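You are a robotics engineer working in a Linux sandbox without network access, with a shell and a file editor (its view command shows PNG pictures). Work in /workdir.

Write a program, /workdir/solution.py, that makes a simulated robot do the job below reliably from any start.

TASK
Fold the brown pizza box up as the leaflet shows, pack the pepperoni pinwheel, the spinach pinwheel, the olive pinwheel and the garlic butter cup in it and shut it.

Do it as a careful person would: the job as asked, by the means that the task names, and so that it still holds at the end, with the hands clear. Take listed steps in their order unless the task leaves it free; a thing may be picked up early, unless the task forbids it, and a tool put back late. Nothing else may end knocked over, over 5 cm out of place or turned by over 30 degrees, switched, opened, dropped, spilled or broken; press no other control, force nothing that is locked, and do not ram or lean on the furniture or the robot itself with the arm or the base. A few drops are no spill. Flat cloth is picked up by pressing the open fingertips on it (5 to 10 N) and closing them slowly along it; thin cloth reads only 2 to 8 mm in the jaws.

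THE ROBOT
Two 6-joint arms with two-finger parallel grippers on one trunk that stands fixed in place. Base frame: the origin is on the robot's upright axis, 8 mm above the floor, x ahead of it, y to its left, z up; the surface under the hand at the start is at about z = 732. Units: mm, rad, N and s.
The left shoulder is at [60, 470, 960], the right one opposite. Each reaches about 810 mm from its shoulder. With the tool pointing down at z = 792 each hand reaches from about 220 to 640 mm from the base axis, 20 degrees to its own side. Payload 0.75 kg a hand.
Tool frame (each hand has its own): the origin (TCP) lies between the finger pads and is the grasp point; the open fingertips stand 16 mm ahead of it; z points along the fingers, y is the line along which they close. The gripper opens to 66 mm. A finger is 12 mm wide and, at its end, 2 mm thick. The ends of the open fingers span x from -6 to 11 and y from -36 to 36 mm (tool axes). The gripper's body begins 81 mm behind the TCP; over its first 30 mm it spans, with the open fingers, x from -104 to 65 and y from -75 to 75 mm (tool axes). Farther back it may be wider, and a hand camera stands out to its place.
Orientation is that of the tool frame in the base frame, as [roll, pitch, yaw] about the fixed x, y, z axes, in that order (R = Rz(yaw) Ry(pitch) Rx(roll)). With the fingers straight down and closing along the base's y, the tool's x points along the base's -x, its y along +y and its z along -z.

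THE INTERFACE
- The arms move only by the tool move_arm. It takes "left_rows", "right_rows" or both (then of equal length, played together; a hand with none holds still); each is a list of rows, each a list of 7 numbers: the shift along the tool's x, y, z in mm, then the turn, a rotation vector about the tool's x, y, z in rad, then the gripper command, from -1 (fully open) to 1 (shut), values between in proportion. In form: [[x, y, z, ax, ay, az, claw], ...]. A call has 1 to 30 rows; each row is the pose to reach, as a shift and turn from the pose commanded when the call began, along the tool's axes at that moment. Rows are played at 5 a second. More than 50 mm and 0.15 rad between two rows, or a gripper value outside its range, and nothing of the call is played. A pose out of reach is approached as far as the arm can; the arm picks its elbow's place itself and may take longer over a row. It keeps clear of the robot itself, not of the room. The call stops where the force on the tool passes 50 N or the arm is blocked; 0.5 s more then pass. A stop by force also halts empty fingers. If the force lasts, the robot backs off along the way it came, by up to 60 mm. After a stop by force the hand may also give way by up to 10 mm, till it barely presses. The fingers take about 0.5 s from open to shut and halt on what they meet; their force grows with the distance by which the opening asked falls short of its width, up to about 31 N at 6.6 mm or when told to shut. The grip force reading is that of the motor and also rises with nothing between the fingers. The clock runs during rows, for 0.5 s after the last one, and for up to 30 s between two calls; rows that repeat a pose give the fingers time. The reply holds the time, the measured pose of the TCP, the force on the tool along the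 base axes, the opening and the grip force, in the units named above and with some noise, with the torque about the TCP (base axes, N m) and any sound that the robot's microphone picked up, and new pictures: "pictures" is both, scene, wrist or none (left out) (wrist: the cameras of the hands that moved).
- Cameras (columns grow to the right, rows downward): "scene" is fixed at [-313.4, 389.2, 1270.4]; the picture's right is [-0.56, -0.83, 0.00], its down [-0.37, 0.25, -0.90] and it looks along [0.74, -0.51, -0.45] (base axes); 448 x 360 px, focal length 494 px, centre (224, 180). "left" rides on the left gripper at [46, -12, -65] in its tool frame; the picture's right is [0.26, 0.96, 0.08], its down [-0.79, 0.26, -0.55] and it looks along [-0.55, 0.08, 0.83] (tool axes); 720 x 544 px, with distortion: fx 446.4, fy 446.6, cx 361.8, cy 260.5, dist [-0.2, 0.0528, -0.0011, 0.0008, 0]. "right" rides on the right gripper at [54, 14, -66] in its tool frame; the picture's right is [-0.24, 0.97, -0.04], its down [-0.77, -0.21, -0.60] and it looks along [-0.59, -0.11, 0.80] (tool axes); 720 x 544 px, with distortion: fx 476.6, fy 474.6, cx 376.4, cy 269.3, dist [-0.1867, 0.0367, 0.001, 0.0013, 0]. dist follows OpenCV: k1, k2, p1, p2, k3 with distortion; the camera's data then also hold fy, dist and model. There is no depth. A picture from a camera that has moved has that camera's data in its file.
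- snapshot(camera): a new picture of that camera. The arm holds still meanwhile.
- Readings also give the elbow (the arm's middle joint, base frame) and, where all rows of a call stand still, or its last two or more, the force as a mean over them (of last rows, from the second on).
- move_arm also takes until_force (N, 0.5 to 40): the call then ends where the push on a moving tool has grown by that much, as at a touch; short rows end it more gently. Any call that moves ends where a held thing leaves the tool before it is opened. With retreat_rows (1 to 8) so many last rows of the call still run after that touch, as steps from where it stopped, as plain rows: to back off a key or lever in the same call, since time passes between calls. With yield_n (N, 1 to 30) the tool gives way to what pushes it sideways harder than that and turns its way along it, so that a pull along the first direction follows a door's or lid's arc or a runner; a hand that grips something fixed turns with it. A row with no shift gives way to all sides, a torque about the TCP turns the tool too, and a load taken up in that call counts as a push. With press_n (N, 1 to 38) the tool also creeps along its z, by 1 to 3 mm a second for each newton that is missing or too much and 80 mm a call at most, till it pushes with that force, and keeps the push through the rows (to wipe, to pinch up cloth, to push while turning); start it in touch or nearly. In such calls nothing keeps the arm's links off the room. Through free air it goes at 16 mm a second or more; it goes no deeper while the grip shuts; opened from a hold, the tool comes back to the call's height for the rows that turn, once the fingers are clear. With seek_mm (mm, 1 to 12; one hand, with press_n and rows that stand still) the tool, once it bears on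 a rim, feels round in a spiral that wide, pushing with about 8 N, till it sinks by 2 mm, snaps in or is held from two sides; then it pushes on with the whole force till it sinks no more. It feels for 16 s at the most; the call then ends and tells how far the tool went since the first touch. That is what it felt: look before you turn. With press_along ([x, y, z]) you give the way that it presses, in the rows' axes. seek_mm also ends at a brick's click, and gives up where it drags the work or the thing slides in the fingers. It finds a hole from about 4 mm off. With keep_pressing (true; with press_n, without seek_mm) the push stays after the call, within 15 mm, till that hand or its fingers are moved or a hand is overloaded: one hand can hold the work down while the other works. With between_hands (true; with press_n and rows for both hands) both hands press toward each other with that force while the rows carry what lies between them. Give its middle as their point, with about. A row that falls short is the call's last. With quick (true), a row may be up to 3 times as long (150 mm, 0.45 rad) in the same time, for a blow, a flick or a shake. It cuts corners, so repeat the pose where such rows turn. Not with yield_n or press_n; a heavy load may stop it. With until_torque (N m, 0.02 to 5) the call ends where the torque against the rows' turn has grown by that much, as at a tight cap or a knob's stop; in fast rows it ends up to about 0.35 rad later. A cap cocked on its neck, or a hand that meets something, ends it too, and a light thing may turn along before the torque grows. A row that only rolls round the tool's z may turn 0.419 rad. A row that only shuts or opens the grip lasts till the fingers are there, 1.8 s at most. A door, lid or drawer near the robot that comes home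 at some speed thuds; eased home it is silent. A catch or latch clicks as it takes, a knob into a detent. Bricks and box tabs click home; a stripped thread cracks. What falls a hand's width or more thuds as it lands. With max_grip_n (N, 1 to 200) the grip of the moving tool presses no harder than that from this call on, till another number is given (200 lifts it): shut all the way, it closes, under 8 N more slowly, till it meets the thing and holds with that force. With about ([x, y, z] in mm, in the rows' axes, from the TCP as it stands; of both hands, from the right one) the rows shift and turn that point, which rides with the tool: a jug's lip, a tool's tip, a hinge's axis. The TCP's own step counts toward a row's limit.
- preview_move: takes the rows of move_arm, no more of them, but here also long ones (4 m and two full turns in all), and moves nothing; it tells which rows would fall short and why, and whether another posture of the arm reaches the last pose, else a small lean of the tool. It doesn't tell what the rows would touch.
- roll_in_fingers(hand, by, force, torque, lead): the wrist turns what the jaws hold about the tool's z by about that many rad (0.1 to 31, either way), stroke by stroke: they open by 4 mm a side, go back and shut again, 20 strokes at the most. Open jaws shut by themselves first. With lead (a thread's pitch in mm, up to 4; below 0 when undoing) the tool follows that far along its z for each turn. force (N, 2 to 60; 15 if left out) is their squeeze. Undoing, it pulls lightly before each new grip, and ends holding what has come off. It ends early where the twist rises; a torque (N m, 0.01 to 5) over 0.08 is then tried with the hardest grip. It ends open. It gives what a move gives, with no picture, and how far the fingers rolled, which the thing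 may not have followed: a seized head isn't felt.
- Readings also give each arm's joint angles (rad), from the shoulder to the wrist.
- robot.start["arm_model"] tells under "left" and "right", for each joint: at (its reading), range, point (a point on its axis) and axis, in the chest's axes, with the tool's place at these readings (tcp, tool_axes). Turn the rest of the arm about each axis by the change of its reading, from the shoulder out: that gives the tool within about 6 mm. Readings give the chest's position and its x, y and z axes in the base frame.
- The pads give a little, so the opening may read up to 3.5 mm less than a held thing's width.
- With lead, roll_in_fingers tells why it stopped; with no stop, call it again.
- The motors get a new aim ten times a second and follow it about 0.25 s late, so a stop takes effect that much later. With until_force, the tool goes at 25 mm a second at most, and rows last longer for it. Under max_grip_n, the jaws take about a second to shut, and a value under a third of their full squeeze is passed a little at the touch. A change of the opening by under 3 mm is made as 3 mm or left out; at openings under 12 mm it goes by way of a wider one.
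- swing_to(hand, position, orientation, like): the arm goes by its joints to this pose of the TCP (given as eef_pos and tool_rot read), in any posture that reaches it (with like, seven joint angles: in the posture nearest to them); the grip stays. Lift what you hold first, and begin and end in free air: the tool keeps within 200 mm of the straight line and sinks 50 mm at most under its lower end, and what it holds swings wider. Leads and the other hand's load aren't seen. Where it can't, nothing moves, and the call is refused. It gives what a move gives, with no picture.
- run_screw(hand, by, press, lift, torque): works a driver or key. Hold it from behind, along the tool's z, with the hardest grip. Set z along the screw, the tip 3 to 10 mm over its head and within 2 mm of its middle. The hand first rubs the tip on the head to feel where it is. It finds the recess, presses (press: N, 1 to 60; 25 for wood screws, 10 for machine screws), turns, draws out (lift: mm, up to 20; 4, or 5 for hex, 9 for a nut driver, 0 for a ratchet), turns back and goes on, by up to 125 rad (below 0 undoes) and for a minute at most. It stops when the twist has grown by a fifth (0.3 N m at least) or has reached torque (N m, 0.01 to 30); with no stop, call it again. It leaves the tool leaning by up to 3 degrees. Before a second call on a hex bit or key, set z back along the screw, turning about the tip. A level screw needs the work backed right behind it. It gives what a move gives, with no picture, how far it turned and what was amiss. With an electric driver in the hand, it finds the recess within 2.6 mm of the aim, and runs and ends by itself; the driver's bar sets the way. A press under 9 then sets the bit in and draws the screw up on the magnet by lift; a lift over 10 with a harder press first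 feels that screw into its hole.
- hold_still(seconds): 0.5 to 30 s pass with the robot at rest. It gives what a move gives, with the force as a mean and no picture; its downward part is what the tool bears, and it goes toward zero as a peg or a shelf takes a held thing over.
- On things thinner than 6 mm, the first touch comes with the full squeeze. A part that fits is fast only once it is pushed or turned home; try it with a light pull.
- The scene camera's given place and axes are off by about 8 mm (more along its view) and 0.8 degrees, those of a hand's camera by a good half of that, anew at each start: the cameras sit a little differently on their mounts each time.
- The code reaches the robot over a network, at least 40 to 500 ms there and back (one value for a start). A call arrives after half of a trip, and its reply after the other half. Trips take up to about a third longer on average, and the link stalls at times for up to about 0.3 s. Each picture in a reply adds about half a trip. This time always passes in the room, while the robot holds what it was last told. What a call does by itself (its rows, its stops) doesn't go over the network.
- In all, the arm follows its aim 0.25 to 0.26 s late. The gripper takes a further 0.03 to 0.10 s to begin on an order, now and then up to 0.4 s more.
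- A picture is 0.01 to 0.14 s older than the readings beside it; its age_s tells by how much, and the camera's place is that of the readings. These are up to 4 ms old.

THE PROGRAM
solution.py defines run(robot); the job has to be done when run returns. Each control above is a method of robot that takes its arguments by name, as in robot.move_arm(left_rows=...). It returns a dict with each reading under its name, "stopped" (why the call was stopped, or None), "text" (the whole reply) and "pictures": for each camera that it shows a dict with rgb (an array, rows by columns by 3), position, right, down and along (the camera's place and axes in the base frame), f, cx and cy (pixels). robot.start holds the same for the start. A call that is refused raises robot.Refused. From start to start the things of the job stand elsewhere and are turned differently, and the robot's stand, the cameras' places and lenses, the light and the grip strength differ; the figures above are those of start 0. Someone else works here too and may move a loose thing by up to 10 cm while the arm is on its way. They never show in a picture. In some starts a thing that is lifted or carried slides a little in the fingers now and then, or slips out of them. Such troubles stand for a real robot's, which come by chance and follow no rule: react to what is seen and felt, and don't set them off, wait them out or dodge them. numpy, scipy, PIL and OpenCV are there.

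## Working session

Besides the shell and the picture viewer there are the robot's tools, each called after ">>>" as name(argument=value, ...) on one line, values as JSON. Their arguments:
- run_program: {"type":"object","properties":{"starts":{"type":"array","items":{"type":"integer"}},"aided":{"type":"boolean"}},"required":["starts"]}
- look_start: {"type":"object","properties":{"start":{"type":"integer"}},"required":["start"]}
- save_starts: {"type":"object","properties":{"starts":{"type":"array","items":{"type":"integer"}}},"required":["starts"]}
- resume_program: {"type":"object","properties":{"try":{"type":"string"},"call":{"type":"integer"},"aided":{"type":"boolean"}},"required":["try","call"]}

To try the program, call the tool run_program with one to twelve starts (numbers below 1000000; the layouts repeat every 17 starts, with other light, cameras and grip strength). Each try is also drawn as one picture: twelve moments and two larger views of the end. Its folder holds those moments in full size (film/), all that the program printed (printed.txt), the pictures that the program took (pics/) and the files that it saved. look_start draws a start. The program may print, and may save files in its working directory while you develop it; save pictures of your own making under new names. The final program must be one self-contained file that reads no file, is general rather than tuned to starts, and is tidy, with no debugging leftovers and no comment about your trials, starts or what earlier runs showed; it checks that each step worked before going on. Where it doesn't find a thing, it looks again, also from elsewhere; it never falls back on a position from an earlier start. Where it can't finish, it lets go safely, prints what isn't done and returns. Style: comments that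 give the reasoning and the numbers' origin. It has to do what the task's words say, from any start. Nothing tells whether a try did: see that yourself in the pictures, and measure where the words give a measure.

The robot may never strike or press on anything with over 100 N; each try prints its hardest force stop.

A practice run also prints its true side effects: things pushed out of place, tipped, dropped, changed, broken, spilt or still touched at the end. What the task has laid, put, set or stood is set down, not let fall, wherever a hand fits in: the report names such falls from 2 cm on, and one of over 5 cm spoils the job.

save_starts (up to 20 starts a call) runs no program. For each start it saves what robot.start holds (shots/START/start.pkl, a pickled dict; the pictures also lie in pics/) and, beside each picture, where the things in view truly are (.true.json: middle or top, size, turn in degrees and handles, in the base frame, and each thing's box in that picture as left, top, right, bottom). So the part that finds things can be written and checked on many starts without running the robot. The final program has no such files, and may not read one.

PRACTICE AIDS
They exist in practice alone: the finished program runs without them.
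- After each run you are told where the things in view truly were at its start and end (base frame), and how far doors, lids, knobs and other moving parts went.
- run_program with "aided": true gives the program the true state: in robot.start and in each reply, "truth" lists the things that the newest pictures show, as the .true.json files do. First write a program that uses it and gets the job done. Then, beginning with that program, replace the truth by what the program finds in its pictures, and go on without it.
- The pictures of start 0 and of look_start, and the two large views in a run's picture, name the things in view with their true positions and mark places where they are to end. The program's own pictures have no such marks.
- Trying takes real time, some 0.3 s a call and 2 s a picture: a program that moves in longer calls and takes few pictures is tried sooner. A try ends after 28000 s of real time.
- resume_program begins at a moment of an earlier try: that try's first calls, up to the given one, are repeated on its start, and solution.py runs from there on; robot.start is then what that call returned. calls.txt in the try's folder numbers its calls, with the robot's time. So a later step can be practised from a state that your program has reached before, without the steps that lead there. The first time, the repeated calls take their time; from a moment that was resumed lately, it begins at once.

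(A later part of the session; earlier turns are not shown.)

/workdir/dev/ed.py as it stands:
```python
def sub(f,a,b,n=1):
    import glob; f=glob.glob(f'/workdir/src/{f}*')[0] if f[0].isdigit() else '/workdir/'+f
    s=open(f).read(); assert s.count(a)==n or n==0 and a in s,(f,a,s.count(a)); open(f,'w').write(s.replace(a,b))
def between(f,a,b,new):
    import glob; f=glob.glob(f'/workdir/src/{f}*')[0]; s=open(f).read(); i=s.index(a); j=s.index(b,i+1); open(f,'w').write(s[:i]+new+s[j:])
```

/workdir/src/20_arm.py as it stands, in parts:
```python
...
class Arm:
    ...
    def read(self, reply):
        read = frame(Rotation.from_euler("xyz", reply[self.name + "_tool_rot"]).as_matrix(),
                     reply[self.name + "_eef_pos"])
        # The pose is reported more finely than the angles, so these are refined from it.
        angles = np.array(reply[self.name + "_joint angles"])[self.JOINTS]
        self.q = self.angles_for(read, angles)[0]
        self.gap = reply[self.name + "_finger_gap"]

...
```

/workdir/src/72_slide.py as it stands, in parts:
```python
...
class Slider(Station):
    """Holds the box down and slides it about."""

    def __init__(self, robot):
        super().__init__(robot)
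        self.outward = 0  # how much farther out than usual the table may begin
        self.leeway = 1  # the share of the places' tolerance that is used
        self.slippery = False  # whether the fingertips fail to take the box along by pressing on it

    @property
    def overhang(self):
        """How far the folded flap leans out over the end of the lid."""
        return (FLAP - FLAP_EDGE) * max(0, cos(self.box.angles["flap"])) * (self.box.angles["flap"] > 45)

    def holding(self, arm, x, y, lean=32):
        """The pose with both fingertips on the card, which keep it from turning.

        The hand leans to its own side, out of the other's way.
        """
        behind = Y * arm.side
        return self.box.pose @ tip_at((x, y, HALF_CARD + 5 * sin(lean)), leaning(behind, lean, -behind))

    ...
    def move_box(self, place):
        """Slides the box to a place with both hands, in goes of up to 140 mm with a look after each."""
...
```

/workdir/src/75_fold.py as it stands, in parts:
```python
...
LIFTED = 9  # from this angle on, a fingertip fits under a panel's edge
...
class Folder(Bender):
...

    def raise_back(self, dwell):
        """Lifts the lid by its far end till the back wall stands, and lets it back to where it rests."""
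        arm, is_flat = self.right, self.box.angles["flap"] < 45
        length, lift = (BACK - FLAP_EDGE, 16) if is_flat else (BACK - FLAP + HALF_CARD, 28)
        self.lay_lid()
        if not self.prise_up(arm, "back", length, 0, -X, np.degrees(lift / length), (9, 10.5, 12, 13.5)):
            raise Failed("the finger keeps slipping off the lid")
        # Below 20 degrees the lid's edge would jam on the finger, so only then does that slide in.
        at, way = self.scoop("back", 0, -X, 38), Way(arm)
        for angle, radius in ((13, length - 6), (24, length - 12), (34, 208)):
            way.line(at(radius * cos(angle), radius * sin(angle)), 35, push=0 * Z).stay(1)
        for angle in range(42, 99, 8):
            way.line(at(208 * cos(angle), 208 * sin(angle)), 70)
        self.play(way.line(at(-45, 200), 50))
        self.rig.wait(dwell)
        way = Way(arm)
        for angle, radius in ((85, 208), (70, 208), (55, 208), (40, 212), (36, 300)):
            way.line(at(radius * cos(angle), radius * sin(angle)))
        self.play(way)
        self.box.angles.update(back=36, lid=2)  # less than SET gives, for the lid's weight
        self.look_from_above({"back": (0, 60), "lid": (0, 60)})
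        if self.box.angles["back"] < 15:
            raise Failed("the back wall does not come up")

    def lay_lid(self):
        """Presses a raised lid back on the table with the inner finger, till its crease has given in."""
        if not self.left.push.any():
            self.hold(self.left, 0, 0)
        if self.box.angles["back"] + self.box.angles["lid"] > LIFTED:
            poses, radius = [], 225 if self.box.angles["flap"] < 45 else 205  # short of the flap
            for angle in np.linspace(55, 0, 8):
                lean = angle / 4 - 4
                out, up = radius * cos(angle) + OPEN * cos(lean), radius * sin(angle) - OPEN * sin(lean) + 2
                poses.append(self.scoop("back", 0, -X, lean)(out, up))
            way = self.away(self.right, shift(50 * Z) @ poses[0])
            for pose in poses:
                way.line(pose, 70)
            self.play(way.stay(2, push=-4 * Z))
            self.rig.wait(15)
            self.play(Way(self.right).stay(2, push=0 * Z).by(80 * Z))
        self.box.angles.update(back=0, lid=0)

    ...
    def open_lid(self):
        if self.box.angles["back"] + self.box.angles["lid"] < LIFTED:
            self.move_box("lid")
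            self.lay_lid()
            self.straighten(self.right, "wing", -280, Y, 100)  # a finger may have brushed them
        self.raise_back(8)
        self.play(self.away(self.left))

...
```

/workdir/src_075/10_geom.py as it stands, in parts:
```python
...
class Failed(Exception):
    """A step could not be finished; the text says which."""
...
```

```bash
cd /workdir && cat dev/dbg.py; cat dev/dev.py; cat dev/t_back.py; ./lg 082_152 'start' 2>/dev/null | tail -5; tail -c 3000 runs/082*/printed.txt
```

```text
import pickle, zlib
np.set_printoptions(precision=1, suppress=True, linewidth=200)
TN={'left side':'far side','right side':'near side','left front ear':'far front ear','right front ear':'near front ear','left back ear':'far back ear','right back ear':'near back ear','front wall':'front','wall top':'top','inner wall':'inner','back wall':'back','lid':'lid','left lid wing':'far wing','right lid wing':'near wing','lid flap':'flap'}
AB={'far side':'fS','near side':'nS','far front ear':'fFE','near front ear':'nFE','far back ear':'fBE','near back ear':'nBE','far wing':'fW','near wing':'nW'}
def true_box(truth, prev=None):
    T={t['name']:t for t in truth}; ang=dict(prev.angles) if prev else dict.fromkeys(PANELS,0.)
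    for a,b in TN.items():
        if 'brown pizza box '+a in T: ang[b]=T['brown pizza box '+a]['now']
    if 'brown pizza box' in T:
        b=T['brown pizza box']; pose=frame(turn(Z,b['yaw']-180),b['centre']); tilt=b['tilt']
    else: pose=prev.pose if prev else np.eye(4); tilt=-1
    if tilt==0:
        b0=Box(np.eye(4),ang); P=[np.zeros(3)]; Q=[b['centre']]
        for a,n in TN.items():
            t=T.get('brown pizza box '+a)
            if t and PANELS[n].parent=='floor': P.append(PANELS[n].point); Q.append(t['pivot'])
            elif t and n in('top','inner','lid','flap') and abs(ang['front' if n in('top','inner') else 'back'])<1: P.append(apply(b0.panel(n),PANELS[n].point)); Q.append(t['pivot'])
        r=least_squares(lambda x:np.r_[(apply(pose@nudge(np.r_[x[:3],0,0,x[3]]),P)-Q).ravel(),x[3]*.06],np.zeros(4)).x; pose=pose@nudge(np.r_[r[:3],0,0,r[3]])
    B=Box(pose,ang); B.tilt=tilt; B.seen=[b for a,b in TN.items() if 'brown pizza box '+a in T]
    return B
class Spy:
    """Wraps the robot: logs every reply, keeps the truth."""
    def __init__(s, robot):
        s.r=robot; s.start=robot.start; s.Refused=robot.Refused; s.n=0; s.log=[]; s.tb=None; s.T={}; s.last=robot.start; s.note('start',{},robot.start); s.n=0
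    def note(s,name,kw,o):
        s.n+=1
        if o.get('truth'): s.tb=true_box(o['truth'],s.tb); s.truth=o['truth']; s.T.update({t['name']:t for t in s.truth})
        if 'clock' in o: s.last=o
        odd=[l for l in o['text'].split('\n') if not l.startswith(('left_','right_','chest','clock','left joints','right joints','taken','pictures','stops so far'))]
        if odd: print('   #',s.n+BASE,odd)
    def __getattr__(s,name):
        def f(**kw):
            o=getattr(s.r,name)(**kw); s.note(name,kw,o); return o
        return f
    def say(s,tag=''):
        b=s.tb
        if b is None: print(f'[{s.n+BASE} {s.last["clock"]:.0f}s] {tag}'); return
        print(f'[{s.n+BASE} {s.last["clock"]:.0f}s] {tag} |',*b.pose[:3,3].round().astype(int),'yaw %.0f'%np.degrees(rotvec(b.pose[:3,:3])[2]),f'tilt {b.tilt}' if b.tilt else '',' '.join(f'{AB.get(k,k)}{"=" if k in b.seen else "?"}{v:.0f}' for k,v in b.angles.items() if abs(v)>.7))
import os,sys,traceback,base64,inspect,time
KEYS='begin clear centre fside nside ffe nfe fbe nbe front roll back fwing nwing flap open pack shut'.split()
def who(k=2,n=2): return '<'.join(f'{f.function}:{f.lineno}' for f in inspect.stack(0)[k:k+n])
_fit_box,_find_food=fit_box,find_food
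def dump(views,**k):
    s=J; pickle.dump(dict(views=[(v.pic,v.pose,v.blind>0,v.camera.arm.name) for v in views],tpose=s.spy.tb and s.E@s.spy.tb.pose,tang=s.spy.tb and s.spy.tb.angles,seen=s.spy.tb and s.spy.tb.seen,T=s.spy.T,E=s.E,**k),open(f'w{s.spy.n+BASE:04d}_{k["tag"]}.pkl','wb'))
def fit_box(views,box,creases,reach):
    b=_fit_box(views,box,creases,reach); s=J; t=s.spy.tb
    dump(views,tag='box',pose0=box.pose,ang0=box.angles,creases=creases,reach=reach)
    if b is None: s.spy.say(f'L FAIL {who(3)}'); return b
    sup=np.concatenate([Outline(v,b).support() for v in views]); o=f'L {who(3,1)} n{len(sup)} {sup.mean():.2f}'
    if t:
        d=inverse(s.E@t.pose)@b.pose; o+=f' e{np.r_[d[:2,3],np.degrees(rotvec(d[:3,:3])[2])]}'
        o+=''.join(f' {AB.get(k,k)}:{a:.0f}/{t.angles[k]:.0f}' for k,a in b.angles.items() if k in creases or k in t.seen and abs(a-t.angles[k])>4)
        print(f'[{s.spy.n+BASE}]',o)
    else: print(f'[{s.spy.n+BASE}]',o,b.pose[:2,3].round(),''.join(f' {AB.get(k,k)}:{b.angles[k]:.0f}' for k in creases))
    return b
def find_food(views,box):
    F=_find_food(views,box); s=J; dump(views[-3:],tag='food',pose0=box.pose,ang0=box.angles)
    T={k[:3]:apply(s.E,t['centre']) for k,t in s.spy.T.items() if 'pinw' in k or 'cup' in k}
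    print(f'[{s.spy.n+BASE}] FOOD {len(views)}v',*[f'{f[:2].round()}'+(lambda k:f'{k}{(f-T[k])[:2]}' if k else '')(min(T,key=lambda k:norm(T[k]-f),default=None)) for f in F]); return F
_view=HandCamera.view
def view(self,pic): v=_view(self,pic); v.pic=pic; return v
HandCamera.view=view
class Dev(Job):
    """Logging and checkpoints."""
    def __init__(s,robot):
        global J; J=s
        s.spy=robot if type(robot).__name__=='MR' else Spy(robot)
        if not all(h in s.spy.start['pictures'] for h in HANDS):
            s.spy.start=dict(s.spy.start,pictures={h:s.spy.snapshot(camera=h)['pictures'][h] for h in HANDS})
        super().__init__(s.spy); s.E=np.eye(4); s.play=s.lplay
    def lplay(s,*ways,**k):
        try: return s.rig.play(*ways,**k)
        finally:
            F=inverse(s.box.pose)
            s.spy.say(f'P {who(2,1)} '+' '.join(f"{a.name[0]}{apply(F@a.pose(),TIP).round()} d{apply(F@a.pose(),TIP)-apply(F@a.pose(a.aim),TIP)} F{np.array(s.rig.reply[a.name+'_force']).round()} g{a.gap:.1f}/{s.rig.reply[a.name+'_grasp_force']:.1f}" for a in (w.arm for w in ways)))
    def survey_blank(s,h):
        ok=super().survey_blank(h)
        if s.spy.tb: s.E=s.box.pose@inverse(s.spy.tb.pose)
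        print('SURVEY',ok,s.box.pose[:3,3],s.spy.tb and (s.box.pose-s.spy.tb.pose)[:3,3],*[a.offsets*1000 for a in s.arms]); return ok
    def let_go(s):
        e=sys.exc_info(); print('TROUBLE',s.spy.n+BASE,e[1],[(f.name,f.lineno) for f in traceback.extract_tb(e[2])][:5])
        if NORETRY: raise RuntimeError
        super().let_go()
    def state(s): return dict(cal={a.name:(a.offsets,inverse(c.reported_mount)@c.mount,a.command,a.aim,a.heading,0,a.push,a.opening) for a,c in s.cameras.items()},box=(s.box.pose,s.box.angles),other={k:getattr(s,k) for k in ('E','food','outward','slippery')})
    def restore(s,st):
        for a,c in s.cameras.items(): a.offsets,m,a.command,a.aim,a.heading,a.trim,a.push,a.opening=st['cal'][a.name]; c.mount=c.reported_mount@m
        s.box=Box(st['box'][0]).folded(st['box'][1]); s.__dict__.update(st['other'])
        s.surveys=[(None,[])]; s.rig.clicked=s.box.angles['top']>85
        if s.box.angles['top']>85: s.box.angles.update({k:90 for k in PANELS if k.endswith(("side","front ear","front","top","inner"))})
def run(robot):
    try:
        global BASE,STEPS
        if STATE: _,BASE,k,state=min(STATE,key=lambda s:abs(s[0]-robot.start['clock'])); STEPS=[s for s in STEPS if s not in KEYS or k not in KEYS or KEYS.index(s)>KEYS.index(k)]
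        j=Dev(robot); S=dict(zip(KEYS,j.steps()))
        if STATE: j.restore(pickle.loads(base64.b64decode(state)))
        for st in STEPS:
            print('STEP',st,'call',j.spy.n+BASE)
            if st in S: j.attempt(*S[st][1:])
            else: globals()[st](j)
            j.spy.snapshot(camera='scene'); j.rig.wait(.5); j.spy.say('DONE '+st)
            pickle.dump((j.spy.n+BASE,j.state()),open(f'after_{st}.pkl','wb'))
        j.spy.say('END')
    except Exception: print('CRASH',traceback.format_exc()[-1500:])
    print(' '*3500)
import glob,re,sys
for d in sorted(sum((glob.glob('/workdir/runs/'+a) for a in sys.argv[1:]),[])):
    o=[]
    for l in open(d+'/printed.txt'):
        if 'P raise_back' in l or 'DONE pack' in l:
            g=lambda k:(re.findall(' '+k+r'[=?](-?\d+)',l) or ['0'])[0]
            o.append(f"{g('back')}/{g('lid')}"+(f"({g('fBE')},{g('nBE')})" if len(o)%2==0 and 'P r' in l else ' |'))
    if o: print(d[-12:].replace('_start','_'),*o)
                                                                                                                                                                                                                                                                                                                                                                                                                                                                                                                                                                                                                                                                                                                                                                                                                                                                                                                                                                                                                                                                                                                                                                                                                                                                                                                                                                                                                                                                          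                                                                                                                                                                                                                                                                                                                                                                                                                                                                                                                                                                                                                                                                                                                                                                                                                                                                                                                                                                                                                                                                                                                                                                                                                                                                                                                                                                                                                                                                                                                                                                                                                                             
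```

```bash
cd /workdir && ./lg 081_start152 'STEP back' 'DONE back' 230 | tail -22; echo; ./lg 081_start152 'STEP open' 'CRASH' 230 | cut -c1-200 | head -90
```

```text
[433 1118s] P move_box:1181 l[0 -0 100] d[0.4 -0.1 1.5] F[-5 7 1] g66.1/0.0
[435] L move_box:1182 n87 0.97 e[-0.3 -0.6 -0.2]
[436 1122s] P slide:1154 l[3 0 4] d[3.1 0.1 -0.1] F[5 -3 14] g66.1/0.0 r[-1 -263 2] d[-0.6 -2.5 -1.6] F[3 1 12] g63.8/0.0 | 393 -10 750 yaw 1
[437 1128s] P slide:1160 l[-30 139 4] d[0.1 3 -0.2] F[4 -0 -2] g66.1/0.0 r[-47 -126 1] d[-0.6 -2.1 -1.8] F[-4 -6 4] g63.8/0.1 | 361 126 750 yaw -2
[439 1137s] P slide:1164 l[-34 199 163] d[-0.8 -0.6 1.2] F[5 -3 -1] g66.1/0.0 r[0 -460 162] d[-0.7 -0.7 0.6] F[6 3 -0] g63.8/0.0 | 360 127 750 yaw -2
[443] L move_box:1186 n526 0.96 e[-0.1 -0.7 -0.1]
[446 1154s] P hold:1123 r[-8 -461 162] d[-1.9 -1.4 0.2] F[-5 -2 -1] g63.8/0.0 | nFE=90
[447 1158s] P hold:1124 l[-0 1 74] d[-0.3 0.9 0.1] F[-4 5 2] g66.1/0.0
[448] L hold:1125 n274 0.93 e[-0.8 -1.5 0]
[449 1161s] P hold:1126 l[-2 1 4] d[-2.2 1.2 -0.4] F[-4 4 23] g65.7/0.0 | 360 126 750 yaw -2
[450 1167s] P prise_up:1220 r[-2 -340 75] d[-2 -1.5 1.1] F[0 1 3] g63.8/0.0 | top=92
[451] L prise_up:1221 n47 1.00 e[-0.5 -0.9 -0.1]
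[452 1171s] P walk_under:1249 r[10 -350 4] d[-2.6 -1.8 -1.5] F[0 -2 12] g63.8/0.1
[453 1175s] P walk_under:1253 r[12 -342 6] d[-1.2 -1.6 -1.4] F[1 -12 -5] g65.7/5.8 l[-3 -0 4] d[-1.7 -0.9 -0.4] F[-4 11 25] g66.1/0.1 | 361 124 750 yaw -2
[455 1183s] P walk_under:1254 r[3 -340 10] d[1.1 -1.4 -0.6] F[6 -7 -4] g65.7/5.3 | 361 125 750 yaw -2 lid=1
[456 1186s] P walk_under:1263 r[2 -339 23] d[0.1 -0.9 1.7] F[0 -9 -5] g65.4/3.9 l[-1 1 4] d[-0.5 0.2 -0.3] F[-3 8 24] g66.1/0.0 | 362 125 750 yaw -2 back=1 lid=3
[458 1199s] P raise_back:1502 r[1 -28 221] d[1.4 -1.9 1.1] F[-7 -10 -3] g63.8/0.4 | back=77 lid=32 flap=1
[460 1205s] P raise_back:1507 r[1 -313 197] d[0.5 0.7 -0] F[6 4 -1] g63.8/0.1 | back=29 lid=13
[462] L raise_back:1509 n231 0.82 e[-1 0.7 0.1] back:30/29 lid:12/13
[465 1226s] P lay_lid:1526 r[-0 -356 2] d[-0.2 -0.9 -2.4] F[-5 -5 3] g63.8/0.0
[467 1243s] P lay_lid:1528 r[-1 -355 82] d[-0.8 0.4 -2.3] F[1 -1 -4] g63.8/0.0 | lid=2
[469 1245s] DONE back

STEP open call 635
[636 1593s] P move_box:1181 l[-1 -0 97] d[-1.3 -0.3 -1.7] F[5 -4 -4] g66.1/0.1 | 376 178 750 yaw -0 front=90 top=92 lid=3 flap=70 fS=90 fBE=94 fW=99 nS=90 nBE=94 nW=89
[637 1599s] P move_box:1181 r[-1 -260 99] d[-1 0.2 0.8] F[2 0 2] g66.1/0.1
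[639] L move_box:1182 n87 0.79 e[0.9 -0.8 -1.1]
[640 1603s] P slide:1154 l[1 1 4] d[1.3 1.3 0.1] F[2 -1 12] g65.7/0.1 r[-2 -261 2] d[-2 -0.7 -1.6] F[-2 -2 12] g66.1/0.1 | 377 177 750 yaw -0 inner=87
[641 1608s] P slide:1160 l[2 -107 4] d[-0.3 -1.6 -0.1] F[-5 4 6] g66.1/0.0 r[-4 -371 2] d[-1.5 -5.3 -1.5] F[1 -0 -3] g66.1/0.0 | 376 68 750 yaw -1
[643 1617s] P slide:1164 l[-45 254 159] d[-0.4 0.1 -2.1] F[6 -4 -2] g66.1/0.0 r[-26 -406 162] d[0.3 0 0.7] F[6 2 -2] g66.1/0.0 | 375 69 750 yaw -0 lid=2
[647] L move_box:1186 n544 0.96 e[-0.6 -1.7 0.4] flap:74/70
[650 1634s] P hold:1123 r[-40 -402 162] d[-2 -1.5 0.2] F[-5 -1 -2] g66.1/0.2 | fFE=90 nFE=90
[651 1637s] P hold:1124 l[-1 1 75] d[-0.8 0.6 1.1] F[-4 5 2] g66.1/0.1 | 375 70 750 yaw -0
[652] L hold:1125 n301 0.92 e[-0.9 0.9 -0]
[653 1641s] P hold:1126 l[0 1 4] d[0.3 1.3 -0.1] F[-3 3 23] g65.7/0.1 | 376 69 750 yaw -1
[655 1651s] P straighten:1307 r[73 -280 106] d[-1.3 -0.3 2.8] F[1 0 3] g66.1/0.0
[656 1654s] P bend:1292 r[49 -279 23] d[-1.1 1.3 -1.2] F[7 5 -3] g66.1/0.0 | 377 69 750 yaw -1 lid=3 fW=108
[657 1655s] P bend:1296 r[49 -278 25] d[-0.9 1.5 0.5] F[6 4 -3] g66.1/0.2 | 377 69 751 yaw -1 fW=107
[658 1658s] P bend:1300 r[68 -281 74] d[0.4 -0.6 0.5] F[0 0 -4] g66.1/0.0 | fW=99
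[659 1660s] P straighten:1307 r[-74 -277 106] d[-0.2 2.5 2.8] F[5 4 -1] g66.1/0.1 | 376 69 750 yaw -1
[660 1664s] P bend:1292 r[-49 -281 25] d[1.3 -1 0.8] F[-7 -4 1] g66.1/0.1 | 377 69 751 yaw -0 nW=101
[661 1665s] P bend:1296 r[-49 -281 25] d[1.4 -1.1 0.6] F[-6 -6 2] g66.1/0.1
[662 1668s] P bend:1300 r[-75 -280 73] d[-0.5 -0.4 -0.3] F[-0 -1 -3] g66.1/0.1 | 377 69 750 yaw -0 nW=89
[663 1674s] P prise_up:1220 r[-2 -297 73] d[-1.9 1.5 -0.2] F[0 1 3] g66.1/0.1
[664] L prise_up:1221 n49 0.87 e[-2.2 -4 1.7] flap:74/70
[665 1678s] P walk_under:1249 r[11 -308 4] d[-1.8 -0.8 -1.3] F[-5 -5 13] g66.1/0.0
[666 1682s] P walk_under:1253 r[12 -294 10] d[-0.7 6.1 2] F[2 -7 -3] g66.1/0.9 l[1 5 4] d[1.6 -0.6 -0.2] F[-2 8 23] g65.7/0.1 | 377 67 750 yaw -0 lid=5 flap=73
[668 1690s] P walk_under:1254 r[1 -290 14] d[-1.1 8.3 3.7] F[5 -3 -3] g66.1/0.0 | 379 68 750 yaw 0 lid=6 flap=70
[669 1695s] P walk_under:1263 r[2 -285 39] d[0 5.3 5.6] F[-0 -8 -4] g66.1/0.1 l[3 7 4] d[3.3 0.6 -0.3] F[-0 6 24] g65.7/0.1 | back=1 lid=12
[671 1707s] P raise_back:1502 r[2 -27 224] d[2.1 -1 3.4] F[-4 -7 -0] g65.7/0.0 | back=47 lid=67
[673 1720s] P raise_back:1507 r[-2 -313 196] d[-1.8 0.6 -0.4] F[6 2 -1] g66.1/0.1 | 378 68 750 yaw -0 back=9 lid=32
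[675] L raise_back:1509 n297 0.87 e[-0.8 1.5 0.2] back:4/9 lid:38/32 flap:65/70 fW:91/99
TROUBLE 676 the back wall does not come up [('attempt', 1855), ('open_lid', 1555), ('raise_back', 1511)]
[679 1731s] P let_go:1000 l[-1 1 4] d[0.1 0.1 0.1] F[-3 2 3] g65.7/0.0 r[-44 -404 160] d[0.4 -1 -0.7] F[-0 1 3] g66.1/0.0 | 379 68 750 yaw 0
[680 1734s] P let_go:1005 l[-1 43 70] d[-0.7 -0.6 -1.7] F[4 -5 -4] g66.1/0.1 | 379 69 750 yaw 0
[681 1736s] P let_go:1005 r[-45 -406 242] d[-1.3 -1.8 1.2] F[0 0 -4] g66.1/0.1
[682 1739s] P let_go:1006 l[-35 258 160] d[0.1 0.8 -1.7] F[5 -2 -2] g66.1/0.0 r[-40 -405 163] d[1.8 -2 1.2] F[0 0 2] g66.1/0.1
[686] L attempt:1860 n572 0.92 e[-0.5 -1.6 -0.4] back:8/9 lid:34/32
[689 1763s] P hold:1123 r[-39 -402 164] d[0.9 -1.1 2.9] F[1 0 3] g66.1/0.0
[690 1766s] P hold:1124 l[0 -1 74] d[0 -1.3 0.9] F[-5 4 2] g66.1/0.0
[691] L hold:1125 n233 0.89 e[-0.4 -1.8 -0.2]
[692 1770s] P hold:1126 l[-2 -0 4] d[-2.4 -0.1 0] F[-6 5 23] g65.7/0.1
[694 1780s] P lay_lid:1526 r[-0 -335 2] d[-0.4 -0.5 -2.2] F[-2 -4 4] g65.7/0.1
[696 1798s] P lay_lid:1528 r[1 -334 84] d[0.9 1.4 -0.2] F[-0 -0 -4] g66.1/0.0 | 379 68 751 yaw -0
[697 1800s] P prise_up:1220 r[-0 -298 73] d[-0.3 0.3 -0.3] F[1 0 1] g66.1/0.1 | 379 68 750 yaw -0 lid=3
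[698] L prise_up:1221 n48 0.98 e[6.1 -0.4 0.1]
[699 1804s] P walk_under:1249 r[12 -309 4] d[-0.7 -1.6 -1] F[-5 -6 13] g66.1/0.1
[700 1808s] P walk_under:1253 r[12 -299 8] d[-0.9 1.2 0.2] F[-1 -12 -4] g66.1/0.7 l[-9 -3 4] d[-2.1 -2.2 -0.5] F[-2 9 25] g65.7/0.0 | 380 66 750 yaw 0 lid=4 flap=75
[702 1817s] P walk_under:1254 r[3 -294 15] d[1.2 4.7 4.5] F[7 -4 -3] g66.1/0.2 | 382 68 750 yaw 1 lid=6 flap=71
[703 1822s] P walk_under:1263 r[5 -289 40] d[2.7 3.6 5.6] F[1 -9 -2] g66.1/0.3 l[-6 -1 4] d[1 0 -0] F[0 6 24] g65.7/0.2 | 383 69 750 yaw 1 lid=13
[705 1834s] P raise_back:1502 r[1 -26 220] d[0.5 -0.3 -0.3] F[-7 -9 -2] g66.1/0.0 | 382 69 750 yaw 0 back=62 lid=52 flap=70
[707 1847s] P raise_back:1507 r[-1 -314 196] d[-1.4 -0.5 -1.1] F[6 2 -1] g66.1/0.0 | 382 68 750 yaw 1 back=14 lid=13
[709] L raise_back:1509 n245 0.92 e[-0.3 2 -0] back:11/14 lid:15/13 fW:94/99
TROUBLE 710 the back wall does not come up [('attempt', 1855), ('open_lid', 1555), ('raise_back', 1511)]
[713 1858s] P let_go:1000 l[-3 -4 4] d[0.1 -0.1 0.2] F[-3 4 5] g65.7/0.0 r[-49 -406 161] d[0.1 -0.9 -0.4] F[0 1 3] g66.1/0.1
[714 1860s] P let_go:1005 l[-2 39 72] d[1 0.9 -0.5] F[5 -4 -4] g66.1/0.1 | 381 69 750 yaw 1
[715 1863s] P let_go:1005 r[-48 -407 242] d[0.1 -1.6 0.7] F[1 1 -4] g66.1/0.1
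[716 1866s] P let_go:1006 l[-37 255 161] d[1.4 -1.5 -0.5] F[5 -3 -1] g66.1/0.0 r[-50 -405 162] d[-1.3 -1.8 0.8] F[0 0 3] g66.1/0.0
[720] L attempt:1860 n530 0.93 e[0 -1.2 -0.4] back:14/14 lid:13/13
[723 1889s] P hold:1123 r[-47 -400 161] d[-0.2 1 -0] F[-5 -2 0] g66.1/0.2
[724 1893s] P hold:1124 l[-0 -0 77] d[-0.4 -0.1 3.6] F[-4 5 2] g66.1/0.1
[725] L hold:1125 n309 0.80 e[-0.6 -2.7 -0.3]
[726 1897s] P hold:1126 l[-1 0 4] d[-0.8 0.3 -0.3] F[0 1 23] g65.7/0.0 | 382 68 750 yaw 0
[728 1906s] P lay_lid:1526 r[-1 -334 2] d[-1 0.6 -2.1] F[-4 -3 3] g66.1/0.0 | 383 68 750 yaw 0
[730 1924s] P lay_lid:1528 r[-1 -335 83] d[-0.9 0.2 -0.8] F[-0 0 -5] g66.1/0.2 | 383 68 750 yaw 1 fS=89
[731 1926s] P prise_up:1220 r[1 -299 74] d[1.2 -0.7 -0] F[1 1 3] g66.1/0.1 | lid=3
[732] L prise_up:1221 n48 0.98 e[5.8 -0.7 0]
[733 1931s] P walk_under:1249 r[13 -308 4] d[0.4 -0.3 -1.2] F[-1 -3 11] g66.1/0.1
[734 1935s] P walk_under:1253 r[12 -299 8] d[-0.5 1.7 0.7] F[-0 -9 -4] g66.1/0.1 l[-9 -2 4] d[-1.4 -1 -0.4] F[-2 10 25] g65.7/0.1 | 382 67 750 yaw 1 lid=4 flap=74
[736 1943s] P walk_under:1254 r[2 -294 13] d[0.1 4.5 2.2] F[8 -4 -3] g66.1/0.2 | 383 68 750 yaw 1 lid=5 flap=71
[737 1948s] P walk_under:1263 r[4 -289 38] d[2.3 3.2 4.3] F[0 -9 -3] g66.1/0.0 l[-7 -1 4] d[0.9 0.5 -0.2] F[-2 9 23] g65.7/0.2 | 384 69 750 yaw 1 lid=13 flap=70
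[739 1960s] P raise_back:1502 r[1 -26 222] d[0.5 0.3 1.3] F[-6 -8 -1] g66.1/0.0 | 384 68 750 yaw 1 back=62 lid=52
[741 1973s] P raise_back:1507 r[-1 -313 195] d[-1.2 0.6 -1.8] F[6 3 -2] g66.1/0.1 | back=14 lid=13
[743] L raise_back:1509 n238 0.92 e[-0.4 2.1 0.1] back:11/14 lid:16/13 fW:93/99
CRASH Traceback (most recent call last):
```

```bash
cd /workdir && python3 dev/t_back.py '074*' '075*' '079*' '080*' '081*'
```

```text
074_123 80/30(93,95) 30/12 | 86/21(93,95) 37/7 | 37/7 |
074_141 78/31(95,94) 29/12 | 86/22(95,94) 37/8 | 37/8 |
074_143 91/15(92,94) 33/3 | 90/14(92,94) 39/4 | 39/4 |
074_147 90/15(92,96) 33/2 | 90/16(91,96) 39/4 | 39/4 |
074_149 80/29(92,94) 30/11 | 87/20(92,94) 37/7 | 37/7 |
074_150 91/16(94,94) 33/4 | 91/16(94,94) 39/4 | 39/4 |
074_151 82/27(93,95) 30/10 | 87/20(93,95) 38/7 | 37/7 |
075_136 80/29(94,94) 31/11 | 87/20(94,94) 38/7 | 38/7 |
075_138 90/15(90,92) 34/2 | 90/15(90,92) 39/3 | 38/3 |
075_139 82/26(95,96) 31/10 | 88/19(94,96) 38/6 | 38/6 |
075_140 91/15(93,94) 33/3 |
075_142 80/29(94,95) 30/11 | 87/20(94,95) 37/7 | 37/7 |
075_144 91/16(94,97) 33/4 | 91/15(94,97) 39/4 | 39/4 |
079_137 88/19(93,95) 33/7 | 90/15(93,95) 38/5 | 38/5 |
080_140 91/15(93,94) 39/4 | 39/4 |
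081_145 78/31(94,93) 29/12 | 85/23(94,93) 36/8 | 36/8 |
081_146 87/21(94,95) 32/8 | 89/16(94,95) 38/6 | 38/6 |
081_148 91/15(93,94) 32/0 | 91/14(93,94) 39/0 | 38/0 |
081_152 77/32(94,95) 29/13 | 47/67(94,94) 9/32 | 62/52(94,94) 14/13 | 62/52(94,94) 14/13 |
081_153 80/28(93,94) 30/11 | 86/20(93,94) 37/7 | 37/7 |
081_154 91/15(92,94) 33/0 | 91/15(92,94) 39/0 | 38/0 |
081_155 90/15(94,93) 33/4 | 91/15(93,93) 39/4 | 38/4 |
081_156 84/24(95,96) 31/9 | 89/18(95,96) 38/6 | 38/6 |
```

```bash
cd /workdir
python3 - <<'E'
exec(open('/workdir/dev/ed.py').read())
sub('75','''        if self.box.angles["back"] < 15:
            raise Failed("the back wall does not come up")
''','''        if self.lid_slope < 2 * LIFTED:
            raise Failed("the back wall and the lid do not stay up")
''')
sub('75','''    def raise_back(self, dwell):''','''    @property
    def lid_slope(self):
        return self.box.angles["back"] + self.box.angles["lid"]

    def raise_back(self, dwell):''')
sub('75','''        if self.box.angles["back"] + self.box.angles["lid"] > LIFTED:''','''        if self.lid_slope > LIFTED:''')
sub('75','''        if self.box.angles["back"] + self.box.angles["lid"] < LIFTED:''','''        if self.lid_slope < LIFTED:''')
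sub('75','''        if self.box.angles["back"] < 15:
            self.move_box("far wing")''','''        if self.lid_slope < 2 * LIFTED:
            self.move_box("far wing")''')
E
grep -n 'angles\["back"\]\|angles\["lid"\]' src/*.py; cat src/72_slide.py src/80_pack.py; ./mk all 081_152 flap
```

```text
src/75_fold.py:298:        return self.box.angles["back"] + self.box.angles["lid"]
src/75_fold.py:417:        if min(self.box.angles["back"], self.box.angles["lid"]) < 84:
# --------------------------------------------------------------------------- holding and sliding the box

# Where the box is slid to for each fold (x, y, yaw): the middle of the room that is left between the
# arms' reach, the robot's own bench and the leaflet at the back of the table.
PLACES = {"far side": (365, 105, 3), "near side": (420, 20, -11),
          "far front ear": (400, 58, -3), "near front ear": (400, 58, -3),
          "far back ear": (367, -50, -3), "near back ear": (404, -50, 1), "front": (400, -10, 0),
          "far wing": (368, 135, -3), "near wing": (386, 170, 9), "flap": (388, 175, 0), "lid": (388, 70, -1)}
PLACE_TOLERANCE = vec(8, 11, 3)  # what that room allows
BY_THE_EDGE = ("near side", "near wing", "flap")  # for these a finger needs table under it, close to the robot


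class Slider(Station):
    """Holds the box down and slides it about."""

    def __init__(self, robot):
        super().__init__(robot)
        self.outward = 0  # how much farther out than usual the table may begin
        self.leeway = 1  # the share of the places' tolerance that is used
        self.slippery = False  # whether the fingertips fail to take the box along by pressing on it

    @property
    def overhang(self):
        """How far the folded flap leans out over the end of the lid."""
        return (FLAP - FLAP_EDGE) * max(0, cos(self.box.angles["flap"])) * (self.box.angles["flap"] > 45)

    def holding(self, arm, x, y, lean=32):
        """The pose with both fingertips on the card, which keep it from turning.

        The hand leans to its own side, out of the other's way.
        """
        behind = Y * arm.side
        return self.box.pose @ tip_at((x, y, HALF_CARD + 5 * sin(lean)), leaning(behind, lean, -behind))

    def pressing(self, arm, pose, force):
        """A way that comes down on a pose, slowly at the end, and then presses."""
        return self.over(arm, pose).line(shift(12 * Z) @ pose).line(pose, 30).stay(2, push=-force * Z)

    def hold(self, arm, x, y, lean=32, force=18):
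        """Presses the box on the table, after a look at where it now is.

        18 N withstand the other hand's push and, with the joints' friction, still read under the 50 N stop.
        """
        view = self.cameras[self.other(arm)].look()
        self.play(self.away(self.other(arm)))
        self.play(self.over(arm, self.holding(arm, x, y, lean)))
        self.look([arm], views=[view])
        self.play(self.pressing(arm, self.holding(arm, x, y, lean), force))

    def foothold(self, arm):
        """The pose in which a hand takes its half of the box along.

        It presses on the card, not too near the robot, or else stands against its end of the box.
        """
        is_up = self.box.angles["front" if arm is self.left else "flap"] > 30
        if not self.slippery:
            y, lean = (-260, 20) if arm is self.right else (0 if is_up else 150, 32)
            return self.holding(arm, np.clip(340 - apply(self.box.pose, (0, y, 0))[0], 0, 48), y, lean)
        if arm is self.left:
            y, z, lean = (FRONT + HALF_CARD, 9, 7) if is_up else (INNER_EDGE, -1, 7)
        else:
            y, z, lean = (FLAP - 3, 5, 14) if is_up else (FLAP_EDGE, -1, 7)
        return self.box.pose @ tip_at((15, y, z), leaning(arm.side * Y, lean, -X), arm.side * OPEN / 2)

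    def slide(self, arms, move, spin):
        """Shifts and turns the box by 8 mm a row, with the hands in step."""
        path = [shift(move * part) @ hinge(self.box.pose[:3, 3], Z, spin * part)
                for part in np.linspace(0, 1, int((norm(move) + 5 * abs(spin)) / 8) + 2)]
        poses = {arm: self.foothold(arm) for arm in arms}
        # Hands that take the box by its ends come down beside it and then close in.
        outward = {arm: self.slippery * arm.side * self.box.pose[:3, 1] for arm in arms}
        gap, ways = 10 + self.overhang, []
        for arm, pose in poses.items():
            down = 5 * (apply(pose, TIP + arm.side * OPEN / 2 * Y)[2] < self.table + 5) if self.slippery else 8
            ways.append(self.pressing(arm, shift(gap * outward[arm]) @ pose, down))
        self.play(*ways)
        if self.slippery:
            # A tip that rubs the table wedges on its way out from the shoulder, so they take the ends up a little.
            self.play(*(Way(arm).line(shift(arm.felt_height) @ pose, 15).stay(3, push=arm.push - 6 * outward[arm])
                        .by(2.5 * Z, 2, push=-6 * outward[arm]) for arm, pose in poses.items()))
            poses = {arm: arm.pose(arm.aim) for arm in arms}
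        self.play(*(Way(arm).stay(3, push=arm.push + 3 * unit((path[-1] @ pose - pose)[:3, 3]))
                    .through([step @ pose for step in path]).stay(2).by(gap * outward[arm], 30, push=arm.push / 3)
                    for arm, pose in poses.items()))
        self.box.pose = path[-1] @ self.box.pose
        self.play(*(self.away(arm) for arm in arms))

    def move_box(self, place):
        """Slides the box to a place with both hands, in goes of up to 140 mm with a look after each."""
        x, y, yaw = PLACES[place] + self.outward * X * (place in BY_THE_EDGE)
        last_goes = 0
        for _ in range(14):
            begin = self.box.pose[:3, 3]
            move, spin = vec(x, y, begin[2]) - begin, yaw - np.degrees(rotvec(self.box.pose[:3, :3])[2])
            if np.all(np.abs([*move[:2], spin]) < self.leeway * PLACE_TOLERANCE):
                return
            part = min(1, 140 / (norm(move) + 1))
            arms, move, spin = self.arms, move * part, spin * part
            if not all(self.left.reaches(shift(up * Z - 20 * Y) @ self.foothold(self.left)) for up in (0, 100)):
                arms, move, spin = [self.right], 70 * Y, 0
            # The hand that is more in the other's way goes first.
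            for arm in sorted(arms, key=lambda arm: norm((arm.pose() - self.foothold(self.other(arm)))[:3, 3])):
                self.play(self.over(arm, self.foothold(arm), height=100))
            self.look(arms)
            if norm(self.box.pose[:3, 3] - begin) < 10:  # else it has been moved, and the go is planned anew
                self.slide(arms, move, spin)
                meant = self.box.pose
                self.look_from_above()
                missed = max(norm(apply(meant, end) - apply(self.box.pose, end)) for end in (0 * Y, FLAP * Y))
                last_goes += part == 1
                if missed > 10 + 0.3 * (norm(move) + 5 * abs(spin)) or last_goes == 3:
                    self.slippery = not self.slippery  # it does not follow, so it is taken the other way
        raise Failed("the box does not slide to where both hands reach it")


# --------------------------------------------------------------------------- carrying the food

PIECES = 4  # three pinwheels and the cup; they are of a size and all go in, so they need not be told apart
GENTLE_GRIP = 2  # N; the jaws pass this at the touch, and soft food keeps a dent from 7 N on
GRIP_HEIGHT = 14  # the fingertips then end 4 mm over the table
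PARKING = [(x, y) for y in (395, 478) for x in (570, 490, 410)]  # to the left of all that the box sweeps
IN_THE_BOX = [(x, y, HALF_CARD) for y in (-41, 29) for x in (35, -35)]  # clear of where wings and flap come down


class Packer(Folder):
    """Finds the food, takes it out of the way and packs it."""

    def __init__(self, robot):
        super().__init__(robot)
        self.food = []  # the middle of each piece's underside

    def search_food(self, enough, views=()):
        """Looks over the table from one place after another till what is found is enough."""
        views = list(views)
        for arm, x, y, roll in [(self.left, x, y, roll) for roll in (0, 70) for y in (120, 330) for x in (320, 540)] \
                + [(self.right, x, -120, 0) for x in (320, 540)]:
            found = find_food(views, self.box) if views else []
            if enough(found):
                return found
            self.play(self.away(self.other(arm)))
            views += self.view_from(arm, vec(x, y, self.table), roll)
        found = find_food(views, self.box)
        if not enough(found):
            raise Failed("not all the food is to be seen")
        return found

    def find_piece(self, arm, index, grasp):
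        """Brings a piece's place up to date: from just behind its grasp, else from higher up, else from all round."""
        foot, others = self.food[index], self.others(index)

        def unclaimed(found):
            return [seen for seen in found if all(norm(seen - other) > 30 for other in others)]

        self.play(self.away(self.other(arm)))
        self.play(self.over(arm, grasp @ shift((20, 0, -60)), height=65))
        views = [self.cameras[arm].look()]
        found = find_food(views, self.box)
        if not any(norm(seen - foot) < 25 for seen in unclaimed(found)):
            found = self.search_food(unclaimed, views + self.view_from(arm, foot, 0, 120, 400))
            self.play(self.away(self.other(arm)))
        self.food[index] = min(unclaimed(found), key=lambda seen: norm(seen - foot))

    def others(self, index):
        return self.food[:index] + self.food[index + 1:]

    def room(self, pose, index):
        """How far the open hand keeps from the other pieces and from the walls, up to what is ample."""
        points = apply(pose, np.vstack([finger_hull(1, OPEN), finger_hull(-1, OPEN), HAND]))
        low = points[points[:, 2] < self.table + 30]
        gaps = [norm((low - other) * LEVEL).min() - FOOD_RADIUS for other in self.others(index)]
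        for name in ("far side", "near side", "front", "inner", "far back ear", "near back ear"):
            if self.box.angles[name] > 45:
                local = apply(inverse(self.box.panel(name)), points)
                heights = local[PANELS[name].outside_by(local) < 3, 2]
                if len(heights):
                    gaps.append(max(heights.min(), -heights.max()) - HALF_CARD)
        return min(gaps + [5])

    def grasps(self, arm, index):
        """Tool poses that take a piece by its sides: those with room first, and of these the most upright."""
        point, found = self.food[index] + GRIP_HEIGHT * Z, []
        inward = unit((arm.points[0] - point) * LEVEL)
        for lean in (0, 8, -8, 16, -16, 24, 30, 37):
            for yaw in (0, 25, -25, 50, -50, 75, -75):
                back = turn(Z, yaw) @ inward
                axes = leaning(back, lean, back)
                pose = frame(axes, point - axes @ vec(3, 0, 6))
                if clear_of_bench(pose) and all(arm.reaches(shift(up * Z - 6 * inward) @ pose) for up in (0, 60)):
                    found.append(pose)
        return sorted(found, key=lambda pose: -self.room(pose, index))

    def route(self, grasp, place):
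        """The poses from a grasp to its place.

        So that a piece that slips has not far to fall, it goes just over the other food, and higher only at the walls.
        """
        low, high = 32 * Z, 64 * Z
        move, spin = place[:3, 3] - grasp[:3, 3], rotvec(place[:3, :3] @ grasp[:3, :3].T)
        if self.box.angles["front"] > 45:
            for part in np.linspace(0, 1, 50):
                pose = frame(rot(spin * part) @ grasp[:3, :3], grasp[:3, 3] + move * part)
                if self.box.off_floor(pose[:3, 3]) < 65:
                    return [shift(low) @ grasp, shift(low) @ pose, shift(high) @ pose, shift(high) @ place, place]
        return [shift(low) @ grasp, shift(low) @ place, place]

    def plan_carry(self, arm, index, targets):
        """A grasp, the route from it and the first free target that it can be taken to; or None."""
        source, grasps = self.food[index], self.grasps(arm, index)
        for target in targets:
            if any(norm(target - other) < 2 * FOOD_RADIUS for other in self.others(index)):
                continue
            # The hand turns with the arm's swing about the shoulder, or as little more as gives it room.
            before, after = (np.degrees(np.arctan2(*(p - arm.points[0])[1::-1])) for p in (source, target))
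            for grasp in grasps:
                places = [shift(target - source - Z) @ hinge(source, Z, after - before + extra) @ grasp
                          for extra in (0, 15, -15, 30, -30, 45, -45, 60, -60)]
                for place in sorted(filter(clear_of_bench, places), key=lambda pose: -self.room(pose, index)):
                    with suppress(Failed):
                        route, way = self.route(grasp, place), Way(arm).swing(grasp)
                        first = len(way.steps)
                        for pose in route:
                            way.line(pose, 300)
                        if min(step[4] for step in way.steps[first:]) > 0.2:  # a straight wrist would spin round
                            return grasp, route, target
        return None

    def carry(self, arm, grasp, route):
        """Takes a piece along a route and sets it down. Gives the pose where the hand parted from it."""
        self.play(self.over(arm, grasp, height=64).line(shift(25 * Z) @ grasp, 60).line(grasp, 40))
        self.play(Way(arm).stay(1, opening=0).stay(4), max_grip_n=GENTLE_GRIP)
        width = arm.gap

        def is_lost():  # the jaws go on shutting
            return arm.gap < max(35, width - 6)

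        try:
            for pose in route:
                if not is_lost():
                    level = abs(pose[2, 3] - Way(arm).end[2, 3]) < 15
                    self.play(Way(arm).line(pose, 150 if level else 45), is_lost=is_lost)
        except Failed:  # the piece goes back to where it lay, rather than being let fall
            self.rig.anchor()
            self.play(self.over(arm, grasp, 0, 65).line(grasp, 45), is_lost=is_lost)
        parted = Way(arm).end
        self.play(Way(arm).stay(1, opening=OPEN).stay(2).line(self.lifted(parted, 70)))
        return parted

    def draw_nearer(self, index):
        """Draws a piece that lies too far out to be lifted over the table, toward the nearer arm."""
        source = self.food[index]
        arm = min(self.arms, key=lambda arm: norm(arm.points[0] - source))
        inward = unit((arm.points[0] - source) * LEVEL)

        def grasp(short, lean=48):  # leaning any more, the hand's body would meet the table
            return tip_at(source + short * inward + 6 * Z, leaning(inward, lean, inward))

        # Taken more than 20 mm short of its middle, the piece would be squeezed away.
        short = next((short for short in range(-10, 21, 2) if arm.solve(grasp(short))[1] < 2.5), None)
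        if short is None or any(norm(source + 130 * inward - other) < 85 for other in self.others(index)):
            raise Failed("a piece lies where neither hand can take it")
        self.find_piece(arm, index, grasp(short + 6, 36))
        if norm(self.food[index] - source) < 12:
            parted = self.carry(arm, grasp(short), [grasp(short + 60, 40)])
            self.food[index] = (apply(parted, TIP) - short * inward) * LEVEL + source[2] * Z
            self.find_piece(arm, index, grasp(60, 30))

    def bring(self, index, targets):
        """Takes a piece to one of these places, and looks for it after each carry till it is seen there.

        What only the right hand reaches is first put between the hands.
        """
        between = [vec(x, y, self.table) for y in (20, 70, 120, 250) for x in (370, 450)]
        between = [p for p in between if apply(inverse(self.box.pose), p)[1] > FRONT + 70
                   and all(norm(p - other) > 76 for other in self.others(index))]
        for _ in range(10):
            source = self.food[index]
            if any(norm((source - target) * LEVEL) < 10 for target in targets):
                return
            arm, plan = self.left, self.plan_carry(self.left, index, targets)
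            if plan is None:
                arm, plan = self.right, self.plan_carry(self.right, index, between)
            if plan is None:
                self.draw_nearer(index)
                continue
            grasp, route, target = plan
            self.find_piece(arm, index, grasp)
            moved = self.food[index] - source
            if norm(moved) < 8:
                parted = self.carry(arm, shift(moved) @ grasp, [shift(moved) @ route[0]] + route[1:])
                self.food[index] = apply(parted, TIP) * LEVEL + target[2] * Z
                self.find_piece(arm, index, parted)
        raise Failed("a piece does not stay in the hand")

    def clear_table(self):
        views = () if self.food else self.surveys[0][1]
        self.food = self.search_food(lambda found: len(found) >= PIECES, views)[:PIECES]
        # The nearer pieces go first, as the hand leans over their places to reach the farther ones.
        self.food.sort(key=lambda foot: min(norm(foot - arm.points[0]) for arm in self.arms))
        for index in range(PIECES):
            self.bring(index, [vec(x, y, self.table) for x, y in PARKING])
        self.play(*(self.away(arm) for arm in self.arms), max_grip_n=FULL_GRIP)

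    def pack(self):
        self.food.sort(key=lambda foot: foot[1])
        for index in range(PIECES):
            self.bring(index, apply(self.box.pose, IN_THE_BOX))
        self.look_from_above()
        self.food = self.search_food(lambda found: len(found) >= PIECES,
                                     self.view_from(self.left, self.box.pose[:3, 3], 0, 120, 400))
        inside = [foot for foot in self.food if self.box.off_floor(foot) < 0]
        if len(inside) < PIECES:
            raise Failed("not all the food is in the box")


resume runs/081_start152 635
```

>>> resume_program(try="081_start152", call=635, aided=true)

```text
start 152: the program ran to its end; ended at 1983 s after 131 calls; force stops 0; side effects: none; picture: runs/083_start152/film.png
truly, at the start (base frame, mm): brown pizza box middle [320.0, -168.0, 750.0], turned -178.0 degrees; pepperoni pinwheel middle [511.0, 148.0, 759.0], turned -9.0 degrees; brown pizza box inside top [320.0, -170.0, 751.0], turned -178.0 degrees; spinach pinwheel middle [319.0, 66.0, 759.0], turned -29.0 degrees; olive pinwheel middle [441.0, 13.0, 759.0], turned -143.0 degrees; garlic butter cup middle [423.0, 157.0, 759.0], turned 50.0 degrees; brown pizza box left side middle [437.0, -164.0, 750.0], turned to -0.0 degrees (shut 90.0, open 0.0); brown pizza box left front ear middle [433.0, -41.0, 750.0], turned to -0.0 degrees (shut 90.0, open 0.0); brown pizza box front wall middle [316.0, -46.0, 750.0], turned to -0.0 degrees (shut 90.0, open 0.0); brown pizza box wall top middle [315.0, -17.0, 750.0], turned to -0.0 degrees (shut 90.0, open 0.0); brown pizza box left back ear middle [442.0, -285.0, 750.0], turned to 0.0 degrees (shut 90.0, open 0.0); brown pizza box back wall middle [325.0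, -290.0, 750.0], turned to -0.0 degrees (shut 90.0, open 0.0); brown pizza box inner wall middle [314.0, 12.0, 750.0], turned to -0.0 degrees (shut 90.0, open 0.0); pizza box leaflet middle [616.0, -278.0, 881.0], turned -95.0 degrees; brown pizza box left lid wing middle [436.0, -407.0, 750.0], turned to 0.0 degrees (shut 90.0, open 0.0); brown pizza box lid middle [329.0, -407.0, 750.0], turned to 0.0 degrees (shut 90.0, open 0.0)
truly, at the end (base frame, mm): brown pizza box middle [371.0, 72.0, 750.0], turned -180.0 degrees; brown pizza box wall top middle [371.0, 165.0, 801.0], turned to 92.3 degrees (shut 90.0, open 0.0); brown pizza box front wall middle [371.0, 169.0, 776.0], turned to 89.5 degrees (shut 90.0, open 0.0); brown pizza box inner wall middle [371.0, 162.0, 776.0], turned to 86.9 degrees (shut 90.0, open 0.0); brown pizza box lid flap middle [371.0, 157.0, 777.0], turned to 86.5 degrees (shut 90.0, open 0.0); brown pizza box lid middle [371.0, 65.0, 799.0], turned to 93.2 degrees (shut 90.0, open 0.0); pizza box leaflet middle [627.0, -275.0, 881.0], turned -93.0 degrees; brown pizza box right side middle [280.0, 71.0, 776.0], turned to 89.7 degrees (shut 90.0, open 0.0); brown pizza box right lid wing middle [284.0, 68.0, 779.0], turned to 89.1 degrees (shut 90.0, open 0.0); brown pizza box left lid wing middle [455.0, 69.0, 779.0], turned to 98.6 degrees (shut 90.0, open 0.0); brown pizza box left side middle [463.0, 73.0, 776.0], turned to 89.7 degrees (shut 90.0, open 0.0); brown pizza box back wall middle [372.0, -26.0, 776.0], turned to 87.7 degrees (shut 90.0, open 0.0)
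truly, parts that move: brown pizza box left side turns from 90 (shut) to 0 (open) degrees: -0 at the start, -0 to 89.7 on the way, 89.7 at the end; brown pizza box left front ear turns from 90 (shut) to 0 (open) degrees: -0 at the start, -0 to 89.6 on the way, 89.6 at the end; brown pizza box front wall turns from 90 (shut) to 0 (open) degrees: -0 at the start, -0 to 89.5 on the way, 89.5 at the end; brown pizza box wall top turns from 90 (shut) to 0 (open) degrees: -0 at the start, -0 to 92.4 on the way, 92.3 at the end; brown pizza box left back ear turns from 90 (shut) to 0 (open) degrees: 0 at the start, 0 to 94.4 on the way, 90.8 at the end; brown pizza box back wall turns from 90 (shut) to 0 (open) degrees: -0 at the start, -0 to 90.6 on the way, 87.7 at the end; brown pizza box inner wall turns from 90 (shut) to 0 (open) degrees: -0 at the start, -0 to 86.9 on the way, 86.9 at the end; brown pizza box left lid wing turns from 90 (shut) to 0 (open) degrees: 0 at the start, 0 to 110.2 on the way, 98.6 at the end
```

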